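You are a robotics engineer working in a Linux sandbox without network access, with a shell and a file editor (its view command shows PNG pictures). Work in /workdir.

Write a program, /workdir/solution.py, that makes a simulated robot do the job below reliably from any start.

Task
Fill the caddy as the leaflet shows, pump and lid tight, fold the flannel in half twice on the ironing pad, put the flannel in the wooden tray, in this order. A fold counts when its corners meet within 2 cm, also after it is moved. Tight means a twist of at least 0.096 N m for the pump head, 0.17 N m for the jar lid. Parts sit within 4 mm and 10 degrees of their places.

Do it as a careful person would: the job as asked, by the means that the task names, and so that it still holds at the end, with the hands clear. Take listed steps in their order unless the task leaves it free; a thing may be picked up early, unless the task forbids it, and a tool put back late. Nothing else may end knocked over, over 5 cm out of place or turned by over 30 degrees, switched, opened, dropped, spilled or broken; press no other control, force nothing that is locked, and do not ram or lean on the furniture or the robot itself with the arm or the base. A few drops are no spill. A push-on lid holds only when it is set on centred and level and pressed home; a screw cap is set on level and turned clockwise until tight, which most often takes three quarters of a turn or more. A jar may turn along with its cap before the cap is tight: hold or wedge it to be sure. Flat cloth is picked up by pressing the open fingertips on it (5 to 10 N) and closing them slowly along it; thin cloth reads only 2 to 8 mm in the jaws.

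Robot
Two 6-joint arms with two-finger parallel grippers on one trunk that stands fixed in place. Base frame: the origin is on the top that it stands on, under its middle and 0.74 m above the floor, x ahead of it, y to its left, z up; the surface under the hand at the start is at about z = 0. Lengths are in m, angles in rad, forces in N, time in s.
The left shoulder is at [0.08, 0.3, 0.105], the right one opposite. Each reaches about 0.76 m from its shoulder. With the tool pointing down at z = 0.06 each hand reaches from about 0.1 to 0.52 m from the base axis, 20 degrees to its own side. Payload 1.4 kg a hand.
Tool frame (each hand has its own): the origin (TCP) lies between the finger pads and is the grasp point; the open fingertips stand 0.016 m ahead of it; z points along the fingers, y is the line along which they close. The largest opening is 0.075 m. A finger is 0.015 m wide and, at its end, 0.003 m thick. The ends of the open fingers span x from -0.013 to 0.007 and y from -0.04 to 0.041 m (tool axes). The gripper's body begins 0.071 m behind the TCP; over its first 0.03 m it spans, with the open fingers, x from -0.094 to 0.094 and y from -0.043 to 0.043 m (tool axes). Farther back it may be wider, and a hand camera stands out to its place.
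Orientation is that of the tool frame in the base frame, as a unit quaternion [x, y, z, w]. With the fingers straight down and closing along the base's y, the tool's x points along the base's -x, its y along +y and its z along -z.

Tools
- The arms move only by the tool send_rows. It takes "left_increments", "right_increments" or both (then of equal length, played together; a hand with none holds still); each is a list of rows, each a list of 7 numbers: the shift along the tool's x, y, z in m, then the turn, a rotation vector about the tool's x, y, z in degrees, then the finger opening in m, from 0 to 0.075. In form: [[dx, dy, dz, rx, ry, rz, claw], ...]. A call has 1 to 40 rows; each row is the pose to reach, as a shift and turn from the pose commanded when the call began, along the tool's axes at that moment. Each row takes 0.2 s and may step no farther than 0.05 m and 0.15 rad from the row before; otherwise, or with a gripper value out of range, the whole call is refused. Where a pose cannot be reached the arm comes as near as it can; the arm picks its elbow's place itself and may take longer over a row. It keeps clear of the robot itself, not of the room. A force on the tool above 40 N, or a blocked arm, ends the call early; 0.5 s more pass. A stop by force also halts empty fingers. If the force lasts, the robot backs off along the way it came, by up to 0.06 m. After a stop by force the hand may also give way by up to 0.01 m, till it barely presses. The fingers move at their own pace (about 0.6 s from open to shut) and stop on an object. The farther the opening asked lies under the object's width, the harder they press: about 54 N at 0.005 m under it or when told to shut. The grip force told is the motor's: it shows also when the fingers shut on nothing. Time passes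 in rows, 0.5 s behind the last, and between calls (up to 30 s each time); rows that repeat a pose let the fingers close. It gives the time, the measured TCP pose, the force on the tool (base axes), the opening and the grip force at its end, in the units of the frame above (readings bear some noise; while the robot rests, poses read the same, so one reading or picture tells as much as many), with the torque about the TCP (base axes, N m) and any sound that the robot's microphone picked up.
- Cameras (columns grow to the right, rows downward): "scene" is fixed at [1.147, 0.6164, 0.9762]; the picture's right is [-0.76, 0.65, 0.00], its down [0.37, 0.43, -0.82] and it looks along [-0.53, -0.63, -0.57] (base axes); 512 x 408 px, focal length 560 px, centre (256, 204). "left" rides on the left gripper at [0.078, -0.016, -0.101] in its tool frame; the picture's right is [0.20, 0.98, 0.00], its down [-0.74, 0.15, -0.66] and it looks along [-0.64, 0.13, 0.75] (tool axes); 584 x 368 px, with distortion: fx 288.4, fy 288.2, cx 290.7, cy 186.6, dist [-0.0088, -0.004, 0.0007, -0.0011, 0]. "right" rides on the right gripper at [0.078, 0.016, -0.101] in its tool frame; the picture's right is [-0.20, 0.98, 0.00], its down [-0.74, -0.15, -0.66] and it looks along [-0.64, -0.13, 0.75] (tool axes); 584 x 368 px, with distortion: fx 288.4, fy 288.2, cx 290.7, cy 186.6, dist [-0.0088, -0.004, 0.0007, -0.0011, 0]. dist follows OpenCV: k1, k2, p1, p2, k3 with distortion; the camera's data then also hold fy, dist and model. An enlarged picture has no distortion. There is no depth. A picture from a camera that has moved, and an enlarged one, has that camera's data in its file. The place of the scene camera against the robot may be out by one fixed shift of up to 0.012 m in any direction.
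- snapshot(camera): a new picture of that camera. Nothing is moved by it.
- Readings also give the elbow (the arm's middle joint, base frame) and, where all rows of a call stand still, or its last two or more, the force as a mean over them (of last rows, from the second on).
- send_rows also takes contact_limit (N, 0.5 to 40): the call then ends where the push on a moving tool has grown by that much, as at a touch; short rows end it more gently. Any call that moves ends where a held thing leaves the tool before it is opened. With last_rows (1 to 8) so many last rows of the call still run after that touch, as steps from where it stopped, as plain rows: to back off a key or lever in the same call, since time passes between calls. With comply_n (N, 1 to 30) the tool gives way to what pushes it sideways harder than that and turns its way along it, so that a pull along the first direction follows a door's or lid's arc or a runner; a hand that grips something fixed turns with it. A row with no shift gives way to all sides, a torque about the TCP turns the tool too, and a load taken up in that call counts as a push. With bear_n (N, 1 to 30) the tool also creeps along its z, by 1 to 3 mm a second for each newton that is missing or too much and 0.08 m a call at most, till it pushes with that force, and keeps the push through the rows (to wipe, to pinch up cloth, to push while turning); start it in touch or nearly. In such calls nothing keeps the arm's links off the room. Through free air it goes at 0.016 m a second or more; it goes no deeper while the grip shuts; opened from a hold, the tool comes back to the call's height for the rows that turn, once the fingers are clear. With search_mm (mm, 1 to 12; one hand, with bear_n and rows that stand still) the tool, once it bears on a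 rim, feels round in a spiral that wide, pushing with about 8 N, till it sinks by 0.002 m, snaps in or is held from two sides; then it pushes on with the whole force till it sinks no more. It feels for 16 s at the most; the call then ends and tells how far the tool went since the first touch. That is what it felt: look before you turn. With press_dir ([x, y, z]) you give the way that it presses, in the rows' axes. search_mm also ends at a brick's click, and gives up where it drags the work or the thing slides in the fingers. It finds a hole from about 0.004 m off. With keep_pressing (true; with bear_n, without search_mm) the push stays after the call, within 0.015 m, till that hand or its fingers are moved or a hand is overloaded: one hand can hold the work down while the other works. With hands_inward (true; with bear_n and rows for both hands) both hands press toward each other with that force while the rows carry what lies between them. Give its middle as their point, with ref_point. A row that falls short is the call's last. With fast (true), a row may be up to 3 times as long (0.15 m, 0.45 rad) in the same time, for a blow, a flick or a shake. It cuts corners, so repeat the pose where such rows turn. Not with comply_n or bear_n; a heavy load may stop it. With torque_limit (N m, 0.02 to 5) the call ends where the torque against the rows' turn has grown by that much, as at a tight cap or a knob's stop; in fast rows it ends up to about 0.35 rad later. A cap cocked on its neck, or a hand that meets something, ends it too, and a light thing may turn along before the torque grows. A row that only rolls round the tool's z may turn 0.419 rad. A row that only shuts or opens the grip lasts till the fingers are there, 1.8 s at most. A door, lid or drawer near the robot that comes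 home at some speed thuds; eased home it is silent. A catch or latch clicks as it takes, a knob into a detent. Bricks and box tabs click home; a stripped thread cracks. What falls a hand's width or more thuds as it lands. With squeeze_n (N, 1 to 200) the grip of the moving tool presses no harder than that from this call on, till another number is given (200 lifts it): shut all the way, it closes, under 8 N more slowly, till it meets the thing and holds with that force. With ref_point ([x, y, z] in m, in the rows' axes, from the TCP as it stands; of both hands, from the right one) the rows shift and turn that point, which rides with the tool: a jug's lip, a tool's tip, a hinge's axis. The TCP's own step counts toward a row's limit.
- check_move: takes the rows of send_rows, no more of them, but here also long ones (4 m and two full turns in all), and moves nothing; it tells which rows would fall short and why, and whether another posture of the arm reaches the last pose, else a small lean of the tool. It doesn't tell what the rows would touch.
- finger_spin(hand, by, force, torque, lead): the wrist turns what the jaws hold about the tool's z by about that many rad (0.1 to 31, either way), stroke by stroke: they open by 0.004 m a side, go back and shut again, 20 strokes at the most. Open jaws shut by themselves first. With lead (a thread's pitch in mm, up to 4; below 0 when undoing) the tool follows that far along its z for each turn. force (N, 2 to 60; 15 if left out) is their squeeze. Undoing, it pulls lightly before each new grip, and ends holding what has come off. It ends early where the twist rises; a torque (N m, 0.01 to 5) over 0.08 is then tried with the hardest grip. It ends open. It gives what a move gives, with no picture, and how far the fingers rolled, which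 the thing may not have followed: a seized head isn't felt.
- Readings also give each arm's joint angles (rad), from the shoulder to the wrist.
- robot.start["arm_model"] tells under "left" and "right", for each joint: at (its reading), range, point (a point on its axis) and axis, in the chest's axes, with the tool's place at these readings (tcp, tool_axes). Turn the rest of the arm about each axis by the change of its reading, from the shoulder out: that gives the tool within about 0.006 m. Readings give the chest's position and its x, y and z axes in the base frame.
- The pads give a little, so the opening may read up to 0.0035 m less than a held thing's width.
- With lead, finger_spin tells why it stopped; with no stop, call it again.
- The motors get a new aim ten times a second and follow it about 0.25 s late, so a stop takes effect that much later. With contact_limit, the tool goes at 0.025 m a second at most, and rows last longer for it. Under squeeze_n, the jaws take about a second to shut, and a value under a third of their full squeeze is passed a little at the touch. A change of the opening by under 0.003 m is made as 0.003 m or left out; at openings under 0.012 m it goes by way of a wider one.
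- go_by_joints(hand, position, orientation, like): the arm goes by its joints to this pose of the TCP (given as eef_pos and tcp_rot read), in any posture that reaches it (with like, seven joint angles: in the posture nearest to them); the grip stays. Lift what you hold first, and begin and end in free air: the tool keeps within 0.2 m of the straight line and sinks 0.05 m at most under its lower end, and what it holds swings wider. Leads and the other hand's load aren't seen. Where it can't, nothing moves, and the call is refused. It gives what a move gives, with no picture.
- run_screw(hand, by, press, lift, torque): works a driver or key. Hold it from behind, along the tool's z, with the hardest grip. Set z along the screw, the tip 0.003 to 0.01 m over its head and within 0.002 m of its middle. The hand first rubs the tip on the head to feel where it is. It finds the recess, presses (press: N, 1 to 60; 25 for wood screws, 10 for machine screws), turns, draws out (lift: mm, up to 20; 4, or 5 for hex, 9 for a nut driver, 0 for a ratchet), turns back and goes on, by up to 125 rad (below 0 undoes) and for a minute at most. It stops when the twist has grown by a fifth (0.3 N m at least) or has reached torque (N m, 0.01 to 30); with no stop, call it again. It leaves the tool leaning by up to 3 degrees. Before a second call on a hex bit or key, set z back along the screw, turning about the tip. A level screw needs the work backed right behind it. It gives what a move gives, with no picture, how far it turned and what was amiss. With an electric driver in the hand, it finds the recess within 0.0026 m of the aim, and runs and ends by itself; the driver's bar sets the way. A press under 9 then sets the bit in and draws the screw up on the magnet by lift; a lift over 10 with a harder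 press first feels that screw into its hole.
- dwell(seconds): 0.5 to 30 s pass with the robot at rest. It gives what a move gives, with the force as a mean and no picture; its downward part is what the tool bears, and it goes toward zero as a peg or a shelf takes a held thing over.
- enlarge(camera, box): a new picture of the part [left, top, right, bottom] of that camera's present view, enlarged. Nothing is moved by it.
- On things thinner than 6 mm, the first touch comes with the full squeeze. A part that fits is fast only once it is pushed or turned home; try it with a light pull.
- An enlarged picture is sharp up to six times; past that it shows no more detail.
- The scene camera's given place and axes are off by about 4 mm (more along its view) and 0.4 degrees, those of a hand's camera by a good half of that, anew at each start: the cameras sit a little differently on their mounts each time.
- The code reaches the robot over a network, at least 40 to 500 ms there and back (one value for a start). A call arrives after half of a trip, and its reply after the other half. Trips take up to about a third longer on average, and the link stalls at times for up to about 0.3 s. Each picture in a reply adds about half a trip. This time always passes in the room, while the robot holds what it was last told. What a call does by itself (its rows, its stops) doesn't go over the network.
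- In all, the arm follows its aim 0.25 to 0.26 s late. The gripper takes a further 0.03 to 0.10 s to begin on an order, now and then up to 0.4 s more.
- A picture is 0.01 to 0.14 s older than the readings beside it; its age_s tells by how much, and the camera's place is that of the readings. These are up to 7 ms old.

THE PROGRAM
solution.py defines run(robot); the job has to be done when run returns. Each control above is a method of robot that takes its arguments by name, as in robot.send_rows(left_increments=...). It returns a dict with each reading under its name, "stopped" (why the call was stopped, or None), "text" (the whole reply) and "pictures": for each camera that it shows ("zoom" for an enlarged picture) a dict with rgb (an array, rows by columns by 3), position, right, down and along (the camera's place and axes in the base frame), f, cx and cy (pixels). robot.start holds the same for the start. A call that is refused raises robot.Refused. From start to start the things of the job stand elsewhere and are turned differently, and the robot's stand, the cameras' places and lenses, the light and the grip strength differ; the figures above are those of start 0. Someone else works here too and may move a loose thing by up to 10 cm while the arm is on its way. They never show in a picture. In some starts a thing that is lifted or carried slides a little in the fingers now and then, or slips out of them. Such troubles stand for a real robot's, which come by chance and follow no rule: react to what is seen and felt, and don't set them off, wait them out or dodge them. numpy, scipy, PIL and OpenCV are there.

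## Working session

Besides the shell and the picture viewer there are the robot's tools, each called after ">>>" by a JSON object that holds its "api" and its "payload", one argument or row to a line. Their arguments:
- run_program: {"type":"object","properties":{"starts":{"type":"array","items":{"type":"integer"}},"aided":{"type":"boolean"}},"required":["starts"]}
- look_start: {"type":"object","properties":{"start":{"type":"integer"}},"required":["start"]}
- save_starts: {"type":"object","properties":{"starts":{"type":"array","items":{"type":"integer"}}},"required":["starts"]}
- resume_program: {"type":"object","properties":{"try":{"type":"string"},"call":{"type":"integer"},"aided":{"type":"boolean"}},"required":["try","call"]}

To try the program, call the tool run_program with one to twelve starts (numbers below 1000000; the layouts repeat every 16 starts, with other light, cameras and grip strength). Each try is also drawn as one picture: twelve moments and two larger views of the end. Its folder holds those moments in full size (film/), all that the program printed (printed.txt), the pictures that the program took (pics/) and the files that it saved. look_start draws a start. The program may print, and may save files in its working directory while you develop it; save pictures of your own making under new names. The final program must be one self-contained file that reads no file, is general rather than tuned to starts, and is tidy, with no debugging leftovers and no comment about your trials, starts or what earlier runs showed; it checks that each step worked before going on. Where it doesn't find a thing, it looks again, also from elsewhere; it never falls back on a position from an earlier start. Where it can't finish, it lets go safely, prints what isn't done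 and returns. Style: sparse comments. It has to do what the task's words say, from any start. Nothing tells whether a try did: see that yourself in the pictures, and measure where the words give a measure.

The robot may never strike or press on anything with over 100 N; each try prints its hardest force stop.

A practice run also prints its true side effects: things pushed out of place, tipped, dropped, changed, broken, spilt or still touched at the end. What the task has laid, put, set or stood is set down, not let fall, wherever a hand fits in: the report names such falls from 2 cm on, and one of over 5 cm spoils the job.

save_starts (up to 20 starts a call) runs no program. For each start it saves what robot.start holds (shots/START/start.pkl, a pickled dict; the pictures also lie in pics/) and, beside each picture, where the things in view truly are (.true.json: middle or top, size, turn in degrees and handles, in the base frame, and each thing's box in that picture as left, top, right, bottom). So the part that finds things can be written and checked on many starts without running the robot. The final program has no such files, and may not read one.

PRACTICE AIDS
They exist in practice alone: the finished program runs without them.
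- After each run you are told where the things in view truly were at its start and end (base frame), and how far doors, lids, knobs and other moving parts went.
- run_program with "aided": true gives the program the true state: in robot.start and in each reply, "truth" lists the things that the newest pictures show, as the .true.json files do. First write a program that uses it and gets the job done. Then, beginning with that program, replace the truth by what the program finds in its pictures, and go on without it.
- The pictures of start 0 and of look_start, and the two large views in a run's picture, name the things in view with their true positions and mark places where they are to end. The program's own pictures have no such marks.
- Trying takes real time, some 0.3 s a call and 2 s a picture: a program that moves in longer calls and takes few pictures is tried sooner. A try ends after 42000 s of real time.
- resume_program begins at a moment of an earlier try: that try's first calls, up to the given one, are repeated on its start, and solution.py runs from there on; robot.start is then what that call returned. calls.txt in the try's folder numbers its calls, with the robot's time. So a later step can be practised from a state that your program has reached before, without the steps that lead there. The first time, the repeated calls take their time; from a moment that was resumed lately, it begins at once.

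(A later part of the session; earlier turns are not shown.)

```bash
cd /workdir && ls -la . src dev runs && wc -l src/* && cat src/p1_geo.py src/p2_shapes.py
```

```text
.:
total 40
drwxr-xr-x  8 agent agent 4096 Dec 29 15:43 .
drwxr-xr-x 22 root  root  4096 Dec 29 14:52 ..
drwxr-xr-x  2 agent agent 4096 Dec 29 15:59 dev
drwxr-xr-x  2 agent agent 4096 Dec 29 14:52 pics
drwxr-xr-x 20 agent agent 4096 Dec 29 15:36 runs
drwxr-xr-x 18 agent agent 4096 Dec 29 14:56 shots
-rw-r--r--  1 agent agent 4829 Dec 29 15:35 solution.py
drwxr-xr-x  2 agent agent 4096 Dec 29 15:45 src
drwxr-xr-x  3 agent agent 4096 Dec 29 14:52 start0

dev:
total 94544
drwxr-xr-x 2 agent agent     4096 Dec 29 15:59 .
drwxr-xr-x 8 agent agent     4096 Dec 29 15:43 ..
-rw-r--r-- 1 agent agent   647549 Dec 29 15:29 a.png
-rw-r--r-- 1 agent agent  5062245 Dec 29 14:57 all_right.png
-rw-r--r-- 1 agent agent  5496710 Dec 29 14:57 all_scene.png
-rw-r--r-- 1 agent agent   571416 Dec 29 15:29 b.png
-rw-r--r-- 1 agent agent     3727 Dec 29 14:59 base0.py
-rw-r--r-- 1 agent agent  1451682 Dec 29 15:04 c.png
-rw-r--r-- 1 agent agent      176 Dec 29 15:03 cam3.npy
-rw-r--r-- 1 agent agent     1884 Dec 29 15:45 devutil.py
-rw-r--r-- 1 agent agent      561 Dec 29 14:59 e1.py
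-rw-r--r-- 1 agent agent     1906 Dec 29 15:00 e2.py
-rw-r--r-- 1 agent agent     1539 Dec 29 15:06 e3.py
-rw-r--r-- 1 agent agent      917 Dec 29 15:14 e4.py
-rw-r--r-- 1 agent agent     1102 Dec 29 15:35 e5.py
-rw-r--r-- 1 agent agent 18104457 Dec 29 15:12 fit_0.pkl
-rw-r--r-- 1 agent agent 14225401 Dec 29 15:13 fit_2.pkl
-rw-r--r-- 1 agent agent  8406140 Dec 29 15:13 fit_3.pkl
-rw-r--r-- 1 agent agent 18104457 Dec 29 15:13 fit_8.pkl
-rw-r--r-- 1 agent agent 18104457 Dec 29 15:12 fit_9.pkl
-rw-r--r-- 1 agent agent     1252 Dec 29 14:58 kin.py
-rw-r--r-- 1 agent agent      160 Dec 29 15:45 lib.py
-rw-r--r-- 1 agent agent     1941 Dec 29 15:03 m1.py
-rw-r--r-- 1 agent agent      476 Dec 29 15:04 m2.py
-rw-r--r-- 1 agent agent     1935 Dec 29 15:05 m3.py
-rw-r--r-- 1 agent agent     1101 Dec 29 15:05 m4.py
-rw-r--r-- 1 agent agent     1073 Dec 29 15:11 m5.py
-rw-r--r-- 1 agent agent     1787 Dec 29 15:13 m6.py
-rw-r--r-- 1 agent agent     1051 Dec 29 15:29 m7.py
-rw-r--r-- 1 agent agent     2154 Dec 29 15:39 m8.py
-rw-r--r-- 1 agent agent      909 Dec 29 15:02 meas.py
-rw-r--r-- 1 agent agent      140 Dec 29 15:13 o1.txt
-rw-r--r-- 1 agent agent        0 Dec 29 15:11 o2.txt
-rw-r--r-- 1 agent agent      946 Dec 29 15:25 plot.py
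-rw-r--r-- 1 agent agent      395 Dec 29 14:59 sh.py
-rw-r--r-- 1 agent agent      682 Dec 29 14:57 sheet.py
-rw-r--r-- 1 agent agent      275 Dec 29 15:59 sub.py
-rw-r--r-- 1 agent agent   422582 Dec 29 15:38 t.png
-rw-r--r-- 1 agent agent     2070 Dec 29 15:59 t1.py
-rw-r--r-- 1 agent agent     1728 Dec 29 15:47 t2.py
-rw-r--r-- 1 agent agent     1965 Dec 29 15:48 t3.py
-rw-r--r-- 1 agent agent     1182 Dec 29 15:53 t4.py
-rw-r--r-- 1 agent agent     1343 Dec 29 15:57 t5.py
-rw-r--r-- 1 agent agent  2977551 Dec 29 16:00 v.png
-rw-r--r-- 1 agent agent  3066318 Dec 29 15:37 v1.png
-rw-r--r-- 1 agent agent    14040 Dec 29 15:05 vis0.py

runs:
total 80
drwxr-xr-x 20 agent agent 4096 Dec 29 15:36 .
drwxr-xr-x  8 agent agent 4096 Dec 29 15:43 ..
drwxr-xr-x  4 agent agent 4096 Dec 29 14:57 002_start3
drwxr-xr-x  4 agent agent 4096 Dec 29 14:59 003_start3
drwxr-xr-x  4 agent agent 4096 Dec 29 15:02 004_start3
drwxr-xr-x  4 agent agent 4096 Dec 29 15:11 005_start0
drwxr-xr-x  4 agent agent 4096 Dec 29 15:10 005_start2
drwxr-xr-x  4 agent agent 4096 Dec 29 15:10 005_start8
drwxr-xr-x  4 agent agent 4096 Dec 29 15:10 005_start9
drwxr-xr-x  4 agent agent 4096 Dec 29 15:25 006_start2
drwxr-xr-x  4 agent agent 4096 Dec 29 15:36 007_start16
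drwxr-xr-x  4 agent agent 4096 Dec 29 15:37 007_start17
drwxr-xr-x  4 agent agent 4096 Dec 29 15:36 007_start18
drwxr-xr-x  4 agent agent 4096 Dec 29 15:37 007_start20
drwxr-xr-x  4 agent agent 4096 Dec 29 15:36 007_start22
drwxr-xr-x  4 agent agent 4096 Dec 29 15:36 007_start25
drwxr-xr-x  4 agent agent 4096 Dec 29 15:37 007_start26
drwxr-xr-x  4 agent agent 4096 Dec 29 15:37 007_start28
drwxr-xr-x  4 agent agent 4096 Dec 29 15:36 007_start30
drwxr-xr-x  4 agent agent 4096 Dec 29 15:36 007_start31

src:
total 52
drwxr-xr-x 2 agent agent  4096 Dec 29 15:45 .
drwxr-xr-x 8 agent agent  4096 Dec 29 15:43 ..
-rw-r--r-- 1 agent agent  2600 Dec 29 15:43 p1_geo.py
-rw-r--r-- 1 agent agent 11576 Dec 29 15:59 p2_shapes.py
-rw-r--r-- 1 agent agent  6034 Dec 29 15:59 p3_view.py
-rw-r--r-- 1 agent agent  9848 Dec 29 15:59 p4_map.py
-rw-r--r-- 1 agent agent  7643 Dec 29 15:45 p5_arm.py
  104 src/p1_geo.py
  225 src/p2_shapes.py
  114 src/p3_view.py
  203 src/p4_map.py
  152 src/p5_arm.py
  798 total
"""Fill the guest caddy, fold the flannel twice and lay it in the wooden tray.

Edge models of the things are fitted to the scene and hand pictures in one filter, which also
learns how far the arms' readings are off. Every move is planned against that map.
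"""
import cv2
import numpy as np
from numpy.linalg import inv, norm
from scipy.sparse.csgraph import dijkstra
from scipy.spatial import ConvexHull
from scipy.spatial.transform import Rotation

MM = 1e-3
DEG = np.pi / 180
X, Y, Z = np.eye(3)
RANDOM = np.random.default_rng(0)


class Trouble(Exception):
    """A step did not work out."""


# ---------------------------------------------------------------- poses

def unit(v):
    return v / np.maximum(norm(v, axis=-1, keepdims=True), 1e-12)


def wrap(angle, period=2 * np.pi):
    return (angle + period / 2) % period - period / 2


def small(twist):
    """Pose from a shift and a rotation vector."""
    twist = np.asarray(twist, float)
    rows = twist.reshape(-1, 6)
    T = np.tile(np.eye(4), (len(rows), 1, 1))
    T[:, :3, :3] = Rotation.from_rotvec(rows[:, 3:]).as_matrix()
    T[:, :3, 3] = rows[:, :3]
    return T.reshape(*twist.shape[:-1], 4, 4)


def shift(p):
    p = np.asarray(p, float)
    T = np.tile(np.eye(4), (*p.shape[:-1], 1, 1))
    T[..., :3, 3] = p
    return T


def turn(axis, angle):
    return small(np.multiply.outer(angle, np.r_[0, 0, 0, axis]))


def frame(rotation, p):
    T = shift(p)
    T[:3, :3] = rotation.as_matrix()
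    return T


def between(A, B):
    """The twist, in A's axes, that takes A to B."""
    D = inv(A) @ B
    turned = Rotation.from_matrix(D[..., :3, :3].reshape(-1, 3, 3)).as_rotvec()
    return np.concatenate([D[..., :3, 3], turned.reshape(*D.shape[:-2], 3)], -1)


def carry(T, points):
    return points @ np.swapaxes(T[..., :3, :3], -1, -2) + T[..., None, :3, 3]


def adjoint(T):
    R = T[:3, :3]
    return np.block([[R, np.cross(T[:3, 3], R.T).T], [np.zeros((3, 3)), R]])


def place_of(T):
    return T[..., :3, 3]


def yaw_of(T):
    return np.arctan2(T[..., 1, 0] - T[..., 0, 1], T[..., 0, 0] + T[..., 1, 1])


def tilt_of(T):
    return np.arccos(np.clip(T[..., 2, 2], -1, 1))


def upright(T):
    return shift(place_of(T)) @ turn(Z, yaw_of(T))


def raised(T, height):
    return shift(np.multiply.outer(height, Z)) @ T


def aimed(yaw, pitch):
    """Fingers down, then swung out by pitch toward the bearing yaw."""
    return turn(Z, yaw) @ turn(Y, np.pi - np.asarray(pitch))


def spread(shift_sd, turn_sd):
    return np.diag(np.r_[np.broadcast_to(shift_sd, 3) * MM, np.broadcast_to(turn_sd, 3) * DEG] ** 2)


# ---------------------------------------------------------------- shapes (mm)
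# An edge point is a place, a tangent and the radius by which the edge is rounded.

def line(a, b, radius=0, step=2.5):
    a, b = np.array(a, float), np.array(b, float)
    n = int(np.clip(norm(b - a) / step, 3, 50))
    t = (np.arange(n)[:, None] + 0.5) / n
    return np.c_[a + (b - a) * t, np.tile(unit(b - a), (n, 1)), np.full(n, radius)]


def loop(corners, radius=0):
    return np.vstack([line(corners[i - 1], corners[i], radius) for i in range(len(corners))])


def rect(x, y0, y1, z, radius=0):
    return loop([(-x, y0, z), (x, y0, z), (x, y1, z), (-x, y1, z)], radius)


def square(half, z, cut, radius=0):
    sides = [line((half, cut - half, z), (half, half - cut, z), radius, 6)]
    for _ in range(3):
        sides.append(sides[-1][:, [1, 0, 2, 4, 3, 5, 6]] * [-1, 1, 1, -1, 1, 1, 1])
    return np.vstack(sides)


def ring(r, z, y=0, radius=0):
    a = np.linspace(0, 2 * np.pi, max(16, int(r * 2.5)), endpoint=False)
    c, s, one = np.cos(a), np.sin(a), np.ones_like(a)
    return np.c_[r * c, y + r * s, z * one, -s, c, 0 * one, radius * one]


def wall(r, z0, z1):
    return line((0, 0, z0), (0, 0, z1), r)


def posts(x, y, z0, z1, radius=0):
    return np.vstack([line((a, b, z0), (a, b, z1), radius) for a in (-x, x) for b in (-y, y)])


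def cylinder(r, z0, z1, y=0, radius=0):
    def distance(P):
        a = np.hypot(P[..., 0], P[..., 1] - y) - r + radius
        b = abs(P[..., 2] - (z0 + z1) / 2) - (z1 - z0) / 2 + radius
        return np.hypot(np.maximum(a, 0), np.maximum(b, 0)) + np.minimum(np.maximum(a, b), 0) - radius
    return distance


def box(x, y0, y1, z0, z1, radius=0, ahead=0):
    middle = np.array([ahead, (y0 + y1) / 2, (z0 + z1) / 2])
    half = np.array([x, (y1 - y0) / 2, (z1 - z0) / 2]) - radius

    def distance(P):
        q = abs(P - middle) - half
        return norm(np.maximum(q, 0), axis=-1) + np.minimum(q.max(-1), 0) - radius
    return distance


def convex(corners):
    faces = ConvexHull(corners).equations
    return lambda P: (P @ faces[:, :3].T + faces[:, 3]).max(-1)


class Shape:
    """A thing's solid, its edges, its colour and the turn after which it looks the same."""

    def __init__(self, edges, solids=(), holes=(), colour=(0, 0, 0), patches=None, period=0, rough=0.2):
        self.solids, self.holes, self.period, self.rough = solids, holes, period * DEG, rough * MM
        edges = np.vstack(edges)
        edges = np.vstack([edges, edges[edges[:, 6] > 0] * [1, 1, 1, 1, 1, 1, -1]])
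        self.points, self.tangents, self.radii = edges[:, :3] * MM, edges[:, 3:6], edges[:, 6] * MM
        self.middle = (self.points.min(0) + self.points.max(0)) / 2
        self.size = (norm(self.points - self.middle, axis=1) + abs(self.radii)).max() + 2 * MM
        self.colour = np.log(np.array(colour) + 40.0)
        patches = self.middle + 0.6 * (self.points - self.middle) if patches is None else patches[:, :3] * MM
        self.patches = patches[np.linspace(0, len(patches) - 1, 18).astype(int)]
        self.facings = {}

    def distance(self, P, hollow=True):
        d = np.min([solid(P / MM) for solid in self.solids], 0)
        for hole in self.holes if hollow else ():
            d = np.maximum(d, -hole(P / MM))
        return d * MM

    def outline(self, eye, index=slice(None)):
        """The edge points as seen from eye: rounded edges show where the sight line grazes them."""
        P, T, r = self.points[index], self.tangents[index], self.radii[index, None]
        sight = eye[..., None, :] - P
        sight = sight - T * (sight * T).sum(-1, keepdims=True)
        k = np.minimum(abs(r) / np.maximum(norm(sight, axis=-1, keepdims=True), 1e-6), 1)
        sight = unit(sight)
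        return P + r * np.sqrt(1 - k * k) * np.cross(T, sight) + abs(r) * k * sight

    def hides(self, P, eye):
        hidden = np.zeros(len(P), bool)
        if not self.solids:
            return hidden
        sight = unit(eye - P)
        along = ((self.middle - P) * sight).sum(1)
        chord = self.size ** 2 - ((self.middle - P) ** 2).sum(1) + along ** 2
        live = np.flatnonzero((chord > 0) & (along > -self.size))
        t = np.maximum(along[live] - np.sqrt(chord[live]), 0.5 * MM)
        end = along[live] + np.sqrt(chord[live])
        while len(live):
            d = self.distance(P[live] + sight[live] * t[:, None]) + 0.3 * MM
            hidden[live[d < 0]] = True
            t = t + np.maximum(d, 0.8 * MM)
            on = (d >= 0) & (t < end)
            live, t, end = live[on], t[on], end[on]
        return hidden

    def facing(self, eyes):
        """For each eye, roughly which edge points the thing itself doesn't hide."""
        sight = unit(eyes - self.middle)
        bins = np.round(np.c_[np.arctan2(sight[:, 1], sight[:, 0]), np.arcsin(sight[:, 2])] / 0.3).astype(int)
        keys, which = np.unique(bins @ [1, 100], return_index=True, return_inverse=True)[1:]
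        for a, e in bins[keys].tolist():
            if (a, e) not in self.facings:
                eye = self.middle + (turn(Z, 0.3 * a) @ turn(Y, -0.3 * e))[:3, 0]
                self.facings[a, e] = ~self.hides(self.outline(eye), eye)
        return np.array([self.facings[a, e] for a, e in bins[keys].tolist()])[which]


WELLS = (-102, -36, 30)
SLATS = np.linspace(-34.5, 26.5, 6)
BOARD = [(94, -210, 2), (94, 210, 2), (-64, 210, 265), (-64, -210, 265)]
SHAPES = {
    'caddy': Shape(
        [rect(48, -138, 66, 18), rect(48, -138, 138, 0.3), line((-48, 66, 13), (-48, 138, 13)),
         line((48, 66, 13), (48, 138, 13)), line((-48, 138, 13), (48, 138, 13)), rect(40.5, 73, 130.5, 13),
         rect(40.5, 73, 130.5, 6)] + [ring(26.1, z, y) for y in WELLS for z in (18, 6)],
        [box(48, -138, 66, 0, 18), box(48, 0, 138, 0, 13)],
        [cylinder(26.1, 6, 30, y) for y in WELLS] + [box(40.5, 73, 130.5, 6, 30)],
        (207, 171, 106), rect(37, -130, 125, 14), 360),
    'bottle': Shape(
        [wall(25, 3, 69), ring(23, 2, radius=2), ring(9, 69, radius=16), wall(11.5, 86, 97),
         ring(11.5, 86), ring(11.5, 98), ring(8, 98)],
        [cylinder(25, 0, 50, radius=2), cylinder(25, 20, 85, radius=16), cylinder(11.5, 60, 98)],
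        [cylinder(8, 10, 110)], (66, 110, 84)),
    'jar': Shape(
        [wall(25, 3, 31), ring(23, 2, radius=2), ring(25, 32), wall(23.3, 33, 41), ring(23.3, 42), ring(20.5, 42)],
        [cylinder(25, 0, 32, radius=1), cylinder(23.3, 10, 42)], [cylinder(20.5, 40, 50)], (230, 225, 210)),
    'lid': Shape(
        [wall(26, 1, 13), ring(26, 0), ring(24.5, 12.5, radius=1.5), ring(25.2, 14)],
        [cylinder(26, 0, 14, radius=1)], [cylinder(23.6, -5, 11)], (58, 56, 55)),
    'holder': Shape(
        [wall(25, 3, 26), ring(23, 2, radius=2), ring(25, 27), ring(22.3, 33), ring(20, 33), ring(20, 26)],
        [cylinder(25, 0, 27, radius=1), cylinder(22.3, 10, 33)], [cylinder(20, 26, 50)], (178, 104, 74)),
    'tealight': Shape(
        [wall(19, 1, 13), ring(19, 0), ring(18.3, 13)], [cylinder(19, 0, 13)], [], (205, 79, 70), ring(11, 13)),
    'shade': Shape(
        [wall(25.5, 1, 54), ring(25.5, 0), ring(25.5, 55), ring(23.3, 55)],
        [cylinder(25.5, 0, 55)], [cylinder(23.3, -5, 60)], (145, 117, 78), np.vstack([ring(23, 12), ring(23, 40)])),
    'dish': Shape(
        [rect(27.5, -39.5, 39.5, 16), rect(27.5, -39.5, 39.5, 0), posts(27.5, 39.5, 1, 15),
         rect(23.5, -35.5, 35.5, 16), rect(23.5, -35.5, 35.5, 10.5)],
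        [box(27.5, -39.5, 39.5, 0, 16)], [box(23.5, -35.5, 35.5, 10.5, 30)], (100, 98, 96), period=180),
    'rest': Shape(
        [rect(22.5, y, y + 8, 16) for y in SLATS] + [posts(22.5, 34.5, 1, 15)]
        + [line((x, -34.5, 0), (x, 34.5, 0)) for x in (-22.5, 22.5)],
        [box(22.5, -34.5, 34.5, 0, 11)] + [box(22.5, y, y + 8, 5, 16) for y in SLATS], [], (105, 68, 48), period=180),
    'soap': Shape(
        [rect(15, -26.5, 26.5, 6, 6), rect(15, -26.5, 26.5, 15, 6), posts(15, 26.5, 6, 15, 6)],
        [box(21, -32.5, 32.5, 0, 21, 6)], [], (248, 235, 160), period=180),
    'block': Shape(
        [rect(26, -26, 26, 54), rect(26, -26, 26, 0), posts(26, 26, 1, 53)],
        [box(26, -26, 26, 0, 54)], [cylinder(4.5, 5, 60)], (140, 103, 61), rect(17, -17, 17, 25), 90),
    'pump': Shape(
        [wall(15.3, 1, 15), ring(15.3, 0), ring(14.6, 17), wall(3.8, 18, 30), wall(9, 30, 39), ring(9, 40),
         ring(9, 30), wall(2.5, -47, -1), line((10, 0, 35.5), (28, 0, 35.5), 3.2, 1)],
        [cylinder(15.3, 0, 17), cylinder(3.8, 0, 35), cylinder(2.5, -47, 0), cylinder(9, 30, 40),
         box(14.3, -3.2, 3.2, 32.3, 38.7, 2.9, 14.3)], [cylinder(12, -1, 12)], (115, 108, 102), wall(1, 3, 38), 360),
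    'pad': Shape(
        [square(165, 0.3, 10), square(165, 7, 10), square(161, 19, 10, 3)],
        [box(165, -165, 165, 0, 7), box(164, -164, 164, 0, 22, 3)], [], (211, 201, 185), square(154, 22, 0), 90, 0.8),
    'tray': Shape(
        [square(107, 0.3, 14), square(107, 29, 14), square(101.5, 29.5, 14)],
        [box(107, -107, 107, 0, 29.5)], [box(101.5, -101.5, 101.5, 5, 50)], (151, 102, 58), square(80, 8, 0), 90, 0.8),
    'leaflet': Shape(
        [loop(BOARD)], [convex(BOARD + [(-96, -210, 0), (-96, 210, 0)])], [], (223, 215, 204),
        loop([(90, -202, 9), (90, 202, 9), (-60, 202, 258), (-60, -202, 258)]), 360, 3),
}

# The hand, in its tool frame; a finger is given from its inner face outward.
FINGER_EDGES = Shape([line((4.4, 0.3, 16.2), (5.15, 2.7, 16), step=0.6),
                      line((5.15, 2.7, 16), (5.35, 7.5, -11.5)), line((5.35, 7.5, -11.5), (5.5, 23.6, -50.2)),
                      line((-6.2, 0.1, 15.2), (-24.75, 0.45, -5.5)), line((-24.75, 0.45, -5.5), (-50, 2.4, -33.3))])
FINGER = [
    [(5, 0, 16), (5, 3, 16), (-7, 0, 16), (-7, 3, 16), (6, 0, -11), (6, 7.5, -11), (-30, 0, -11), (-30, 7, -11)],
    [(6, 0, -11), (6, 7.5, -11), (-30, 0, -11), (-30, 7, -11), (6, 0, -50), (6, 24, -50), (-68, 2, -51),
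     (-68, 22, -51)],
    [(x, y, z) for x, inner in ((7, 0), (-70, 2), (-94, 8)) for y in (inner, 25) for z in (-53, -80)]]
PALM = [(x, y, z) for x in (7, -94) for y in (-43, 43) for z in (-70, -101)]


def drum(a, b, r):
    a, b = np.array(a, float), np.array(b, float)
    u = unit(np.cross(b - a, X if abs(unit(b - a)[0]) < 0.9 else Y))
    angles = np.arange(8)[:, None] * np.pi / 4
    rim = 1.04 * r * (np.cos(angles) * u + np.sin(angles) * np.cross(unit(b - a), u))
    return np.vstack([a + rim, b + rim])


def hand_pieces(side):
    lens = [(x, 16 * side + y, z) for x, z in ((68, -111), (86, -92), (104, -111), (86, -131)) for y in (-15, 15)]
    return [PALM, lens, drum((-44, 0, -90), (-44, 0, -200), 32), drum((-20, 8 * side, -120), (80, 16 * side, -120), 13)]


# The links, each with the joint whose frame it rides on.
LINKS = [(0, drum((0, 0, -105), (0, 0, 40), 50)), (1, drum((0, 0, 0), (0, 0, 290), 42)),
         (2, drum((30, 0, -10), (-80, 0, 20), 45)), (2, drum((-58, 0, 15), (3, 0, 285), 40)),
         (3, drum((0, 0, 0), (-70, 0, 74), 35)), (3, drum((-100, 0, 74), (0, 0, 74), 33))]


def skin(corners, step):
    """Points spread over the surface of a convex piece."""
    corners = np.array(corners, float)
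    points = []
    for face in corners[ConvexHull(corners).simplices]:
        n = int(np.ceil(2 * norm(face - np.roll(face, 1, 0), axis=1).max() / step))
        points += [np.array([i, j, n - i - j]) @ face / n for i in range(n + 1) for j in range(n + 1 - i)]
    points = np.array(points)
    first = np.unique(np.round(points / step), axis=0, return_index=True)[1]
    return np.vstack([corners, points[first]]) * MM
```

```bash
cd /workdir && cat src/p3_view.py src/p4_map.py
```

```text
# ---------------------------------------------------------------- pictures

def lens_pose(picture):
    axes = np.c_[picture['right'], picture['down'], picture['along']]
    return frame(Rotation.from_matrix(axes), picture['position'])


class View:
    """One picture; its pose T is set by the map."""

    def __init__(self, picture, camera):
        self.camera, self.rgb, self.T = camera, picture['rgb'], lens_pose(picture)
        self.f = np.array([picture['f'], picture.get('fy', picture['f'])])
        self.centre = np.array([picture['cx'], picture['cy']]) - 0.5
        self.dist = np.array(picture.get('dist', np.zeros(5)), float)
        self.image = cv2.GaussianBlur(np.log(self.rgb.astype(np.float32) + 40), (0, 0), 0.7)
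        self.size = np.array(self.rgb.shape[1::-1])
        self.mask = np.zeros(self.rgb.shape[:2], bool)
        self.ridges = {}

    def pixels(self, P):
        """Pixels of points in the camera's own frame."""
        x = P[..., :2] / np.maximum(P[..., 2:], 1e-3)
        if self.dist.any():
            k1, k2, p1, p2 = self.dist[:4]
            u, v = x[..., :1], x[..., 1:]
            r = np.minimum(u * u + v * v, 3)
            skew = np.concatenate([2 * p1 * u * v + p2 * (r + 2 * u * u), p1 * (r + 2 * v * v) + 2 * p2 * u * v], -1)
            x = x * (1 + k1 * r + k2 * r * r) + skew * (r < 3)
        return x * self.f + self.centre

    def project(self, P):
        return self.pixels(carry(inv(self.T), P))

    def shows(self, uv, masked=True):
        inside = ((uv > 3) & (uv < self.size - 4)).all(-1)
        return inside & ~self.look_up(self.mask, uv) if masked else inside

    def look_up(self, layer, uv):
        u, v = np.moveaxis(np.clip(np.round(uv), 0, self.size - 1).astype(int), -1, 0)
        return layer[v, u]

    def cover(self, pieces, margin):
        """The pixels that convex pieces, grown by a margin, take up."""
        covered = np.zeros(self.mask.shape, np.uint8)
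        for corners in pieces:
            P = carry(inv(self.T), corners)
            if P[:, 2].min() > 0.02:
                hull = cv2.convexHull(np.round(self.pixels(P)).astype(np.int32))
                cv2.fillConvexPoly(covered, hull, 1)
                cv2.polylines(covered, [hull], True, 1, max(1, int(3 + 2 * margin * self.f[0] / P[:, 2].max())))
        return covered > 0

    def find_edges(self, uv, normal, span):
        """Offset along each normal to the likeliest edge within span pixels, and its strength."""
        offsets = np.arange(-2 * span - 2, 2 * span + 3) / 2
        across = uv[:, None] + normal[:, None] * offsets[:, None]
        along = normal[:, None, ::-1] * [1.2, -1.2]
        profile = sum(cv2.remap(self.image, (across + k * along).astype(np.float32), None, cv2.INTER_LINEAR,
                                borderMode=cv2.BORDER_REPLICATE) for k in (-1, 0, 1)) / 3
        slope = norm(profile[:, 2:] - profile[:, :-2], axis=-1)
        left, middle, right, offsets = slope[:, :-2], slope[:, 1:-1], slope[:, 2:], offsets[2:-2]
        merit = (middle >= left) * (middle > right) * np.sqrt(middle) * np.exp(-(offsets / span) ** 2)
        best = np.arange(len(uv)), merit.argmax(1)
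        a, b, c = left[best], middle[best], right[best]
        offset = offsets[best[1]] + np.clip(0.25 * (a - c) / np.minimum(a - 2 * b + c, -1e-6), -0.5, 0.5)
        return offset, (merit[best] > 0) * np.clip((b - 0.015) / 0.06, 0, 1)

    def ridge(self, blur):
        """Per pixel and direction: how much there is an edge near it that runs that way."""
        if blur not in self.ridges:
            gx, gy = (cv2.Sobel(self.image, -1, *order) / 8 for order in ((1, 0), (0, 1)))
            slopes = np.stack([norm(gy * np.cos(a) - gx * np.sin(a), axis=2) for a in np.arange(8) * np.pi / 8], -1)
            sharp = np.clip(slopes - np.roll(slopes, 4, -1), 0, None).astype(np.float32)
            sharp = cv2.dilate(sharp / (sharp + 0.03), np.ones((2 * blur - 1,) * 2, np.uint8))
            self.ridges[blur] = cv2.GaussianBlur(sharp, (0, 0), 0.8 * blur)
        return self.ridges[blur]

    def likeness(self, colour, uv):
        gap = self.look_up(self.image, uv) - colour
        light = gap.mean(-1, keepdims=True)
        return np.exp(-0.5 * ((light[..., 0] / 0.35) ** 2 + (norm(gap - light, axis=-1) / 0.13) ** 2))

    def average(self, values, uv, weights):
        shown = weights * self.shows(uv)
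        return (values * shown).sum(-1) / (0.6 * shown.sum(-1) + 0.4 * weights.sum(-1) + 1e-9)

    def colour_evidence(self, shape, T):
        """Whether the shape's colour shows at each of the poses T (in the camera's frame), and not all round it."""
        uv = self.pixels(carry(T, shape.patches))
        angles = np.arange(10) * np.pi / 5
        halo = self.pixels(carry(T, shape.middle[None]) + 1.1 * shape.size * np.c_[np.cos(angles), np.sin(angles), 0 * angles])
        inside = self.average(2 * self.likeness(shape.colour, uv) - 0.6, uv, np.ones(uv.shape[:-1]))
        return inside - 0.7 * (self.shows(halo) * self.likeness(shape.colour, halo)).mean(-1)

    def edge_evidence(self, shape, T, blur, index):
        eyes = place_of(inv(T))
        P, facing = shape.outline(eyes, index), shape.facing(eyes)[:, index]
        uv = self.pixels(carry(T, P))
        run = self.pixels(carry(T, P + shape.tangents[index] * MM)) - uv
        way = np.round(np.arctan2(run[..., 1], run[..., 0]) * 8 / np.pi).astype(int) % 8
        edge = np.take_along_axis(self.look_up(self.ridge(blur), uv), way[..., None], -1)[..., 0]
        return self.average(2 * edge - 0.6, uv, facing)


def anneal(rate, guesses, step, blurs=(4, 4, 3, 3, 2, 2, 1, 1, 1)):
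    """Random search for the best guess, on ever sharper edges and in ever smaller steps."""
    for i, blur in enumerate(blurs):
        best = guesses[np.argsort(-rate(guesses, blur))[:int(8 + 90 * 0.55 ** i)]]
        guesses = np.vstack([best, step(best[np.arange(300) % len(best)], 0.7 ** i)])
    merit = rate(guesses, blurs[-1])
    return guesses[merit.argmax()], merit.max()


# ---------------------------------------------------------------- the map

ON_TABLE = spread((15, 15, 0.03), (0.02, 0.02, 6))


class Map:
    """Poses of things and cameras and the errors of the arms, with one covariance for all."""

    def __init__(self):
        self.value, self.slot, self.parent, self.arms = {}, {}, {}, {}
        self.cov = np.zeros((0, 0))
        self.things = []

    def set(self, name, value, cov, parent=None):
        if name not in self.slot:
            self.slot[name] = slice(len(self.cov), len(self.cov) + 6)
            self.cov = np.pad(self.cov, (0, 6))
        at = self.slot[name]
        self.cov[at, :] = self.cov[:, at] = 0
        self.cov[at, at] = cov
        self.value[name], self.parent[name] = value, parent
        if name in SHAPES and name not in self.things:
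            self.things.append(name)

    def put(self, name, T, cov, parent=None):
        self.set(name, inv(self[parent]) @ T if parent else T, cov, parent)

    def loosen(self, name, cov):
        self.cov[self.slot[name], self.slot[name]] += cov

    def state(self):
        return dict(self.value), self.cov.copy()

    def restore(self, state):
        self.value, self.cov = dict(state[0]), state[1].copy()

    def locate(self, name):
        """The pose in the room, and how it moves with the unknowns."""
        if name is None:
            return np.eye(4), np.zeros((6, len(self.cov)))
        if name in self.arms:
            return self.arms[name].locate()
        T, J = self.locate(self.parent[name])
        T = T @ self.value[name]
        J[:, self.slot[name]] += adjoint(T)
        return T, J

    def __getitem__(self, name):
        return self.locate(name)[0]

    def doubt(self, name):
        """Covariance of a pose in its own axes."""
        T, J = self.locate(name)
        J = adjoint(inv(T)) @ J
        return J @ self.cov @ J.T

    def aim(self, view):
        view.T = self[view.camera]
        view.mask[:] = False
        for arm in self.arms.values():
            if view.camera == arm.lens:
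                view.mask |= view.cover(arm.pieces(own=True), 1.5 * MM + 2 * self.cov[self.slot[arm.lens]][2].max() ** 0.5)
            else:
                view.mask |= view.cover(arm.pieces(), 2 * MM + 0.8 * np.trace(self.doubt(arm.name)[:3, :3]) ** 0.5)

    def in_sight(self, view):
        """Per thing, the edge points that nothing hides."""
        poses = {name: self[name] for name in self.things}
        eye, seen = place_of(view.T), {}
        for name, T in poses.items():
            P = carry(T, SHAPES[name].outline(place_of(inv(T) @ view.T)))
            index = np.flatnonzero(view.shows(view.project(P)))
            for other, To in poses.items():
                if len(index):
                    back = inv(To)
                    index = index[~SHAPES[other].hides(carry(back, P[index]), carry(back, eye[None])[0])]
            if len(index) >= 6:
                seen[name] = index
        return seen

    def models(self, view):
        for name, index in view.seen.items():
            yield (name, SHAPES[name], index) + self.locate(name)
        for arm in self.arms.values():
            if view.camera == arm.lens and not arm.gripping and arm.width > 0.045:
                J = arm.locate()[1]
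                for T in arm.fingers(self[arm.name], arm.width):
                    yield 'fingers', FINGER_EDGES, slice(None), T, J

    def fit(self, views, delta=None):
        """Iterated Kalman update on the edges in the views; notes in each how well the things match."""
        prior, information = dict(self.value), inv(self.cov)
        delta = np.zeros(len(self.cov)) if delta is None else delta
        for step, width in enumerate((1, 1, 0.7, 0.5, 0.3, 0.15, 0, 0, None)):
            for name, value in prior.items():
                change = delta[self.slot[name]]
                self.value[name] = value + change if value.ndim == 1 else value @ small(change)
            if width is None:
                break
            H, b = information.copy(), -information @ delta
            for view in views:
                if step in (0, 4):
                    self.aim(view)
                    view.seen = self.in_sight(view)
                view.T, lens = self.locate(view.camera)
                view.match = {}
                for name, shape, index, T, J in self.models(view):
                    P = carry(T, shape.outline(place_of(inv(T) @ view.T), index))
                    probes = np.stack([0 * P + X, 0 * P + Y, 0 * P + Z, shape.tangents[index] @ T[:3, :3].T])
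                    uv = view.project(P)
                    slopes = (view.project(P + 1e-5 * probes) - uv) / 1e-5
                    normal = unit(slopes[3])[:, ::-1] * [-1, 1]
                    G = (slopes[:3] * normal).sum(-1).T
                    A, J = np.c_[G, np.cross(P, G)], J - lens
                    unsure = np.sqrt(((A @ (J @ self.cov @ J.T)) * A).sum(1).mean())
                    span = int(2.5 + width * min(2 + 2.5 * unsure, 7))
                    offset, strength = view.find_edges(uv, normal, span)
                    noise = np.hypot(0.6, shape.rough * norm(G, axis=1))
                    weight = strength / (1 + (2.5 * offset / (noise * span)) ** 2) ** 1.5 / (2 * noise) ** 2
                    H += J.T @ ((A.T * weight) @ A) @ J
                    b += J.T @ (A.T @ (weight * offset))
                    view.match[name] = (abs(offset) < 1.5 * noise) * np.minimum(2 * strength, 1)
            delta = delta + np.linalg.solve(H, b)
        self.cov = inv(H)
        self.cov = (self.cov + self.cov.T) / 2
        for view in views:
            view.T = self[view.camera]

    def align(self, view):
        """A first guess for fit, when the camera's pose is too uncertain for it."""
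        self.aim(view)
        T, J = self.locate(view.camera)
        J = adjoint(inv(T)) @ J
        cov = J @ self.cov @ J.T + spread(0.5, 0.1)
        sure = inv(cov)
        seen = {name: index[::max(2, len(index) // 60)] for name, index in self.in_sight(view).items()
                if self.parent[name] not in self.arms and name != 'leaflet'}
        if not seen:
            return None
        P = np.vstack([carry(inv(T) @ self[name], SHAPES[name].points[index]) for name, index in seen.items()])
        flow = ((view.pixels(carry(small(1e-5 * np.eye(6)), P)) - view.pixels(P)) / 1e-5).reshape(6, -1)

        def rate(twists, blur):
            back, merit = inv(T @ small(twists)), -0.004 * (twists @ sure * twists).sum(1)
            for name, index in seen.items():
                at = back @ self[name]
                merit += len(index) / len(P) * (view.edge_evidence(SHAPES[name], at, blur, index)
                                                + 0.1 * blur * view.colour_evidence(SHAPES[name], at))
            return merit

        def step(twists, scale):
            stride = inv(4 * sure + flow @ flow.T / len(P) / (4 * scale) ** 2)
            return twists + RANDOM.multivariate_normal(np.zeros(6), stride, len(twists))

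        guesses = RANDOM.multivariate_normal(np.zeros(6), 1.5 * cov, 2500)
        return self.cov @ J.T @ sure @ anneal(rate, guesses, step, (6, 5, 4, 3, 3, 2, 2, 1))[0]

    def overlap(self, name, T):
        """Whether the thing, at each of the poses, would be inside another one."""
        P, inside = carry(T, SHAPES[name].patches[::2]), np.zeros(len(T), bool)
        for other in self.things:
            To, shape = self[other], SHAPES[other]
            if name not in (other, self.parent[other]):
                near = norm(place_of(T) - place_of(To), axis=1) < 1.5 * (shape.size + SHAPES[name].size)
                inside[near] |= (shape.distance(carry(inv(To), P[near]), False) < -MM).any(-1)
        return inside

    def search(self, name, views, guesses, scatter, index=None):
        """The pose near the guesses at which the views show the thing best, and its merit."""
        shape = SHAPES[name]
        index = slice(None, None, max(1, len(shape.points) // 100)) if index is None else index
        scatter = np.array(scatter) * ([1] * 5 + [shape.period > 0])

        for view in views:
            self.aim(view)
            view.mask |= view.cover([carry(self[other], SHAPES[other].outline(place_of(inv(self[other]) @ view.T)))
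                                     for other in self.things if SHAPES[other].size < 0.1
                                     and other not in (name, self.parent.get(name)) and self.parent[other] != name], -MM)

        def colour(T, cap):
            return sum(np.minimum(view.colour_evidence(shape, inv(view.T) @ T), cap) for view in views)

        def rate(T, blur):
            edges = sum(view.edge_evidence(shape, inv(view.T) @ T, blur, index) for view in views)
            return edges + colour(T, 0.12 * blur + 0.1) - 2 * (T[:, 2, 3] < MM) * self.overlap(name, T)

        def step(T, scale):
            twists = RANDOM.normal(size=(len(T), 6)) * scatter * scale * RANDOM.uniform(0.2, 1, (len(T), 1))
            twists[::7, 5] += (shape.period > 0) * (scale > 0.3) * RANDOM.integers(4, size=len(T[::7])) * np.pi / 2
            return T @ small(twists)

        guesses = guesses[np.argsort(-colour(guesses, 1))[:3000]]
        return anneal(rate, guesses[np.argsort(self.overlap(name, guesses), kind='stable')[:900]], step)

    def search_table(self, name, views, about, reach, swing=np.pi):
        """The same for a thing that stands on the table, within reach of a pose."""
        shape = SHAPES[name]
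        twists = RANDOM.uniform(-1, 1, (15000, 6)) * [reach, reach, 0, 0, 0, swing * (shape.period > 0)]
        step = 5 * MM + 0.1 * shape.size
        about = shift(place_of(about) * [1, 1, 0]) @ turn(Z, yaw_of(about))
        return self.search(name, views, about @ small(twists), (step, step, 0, 0, 0, step / shape.size))
```

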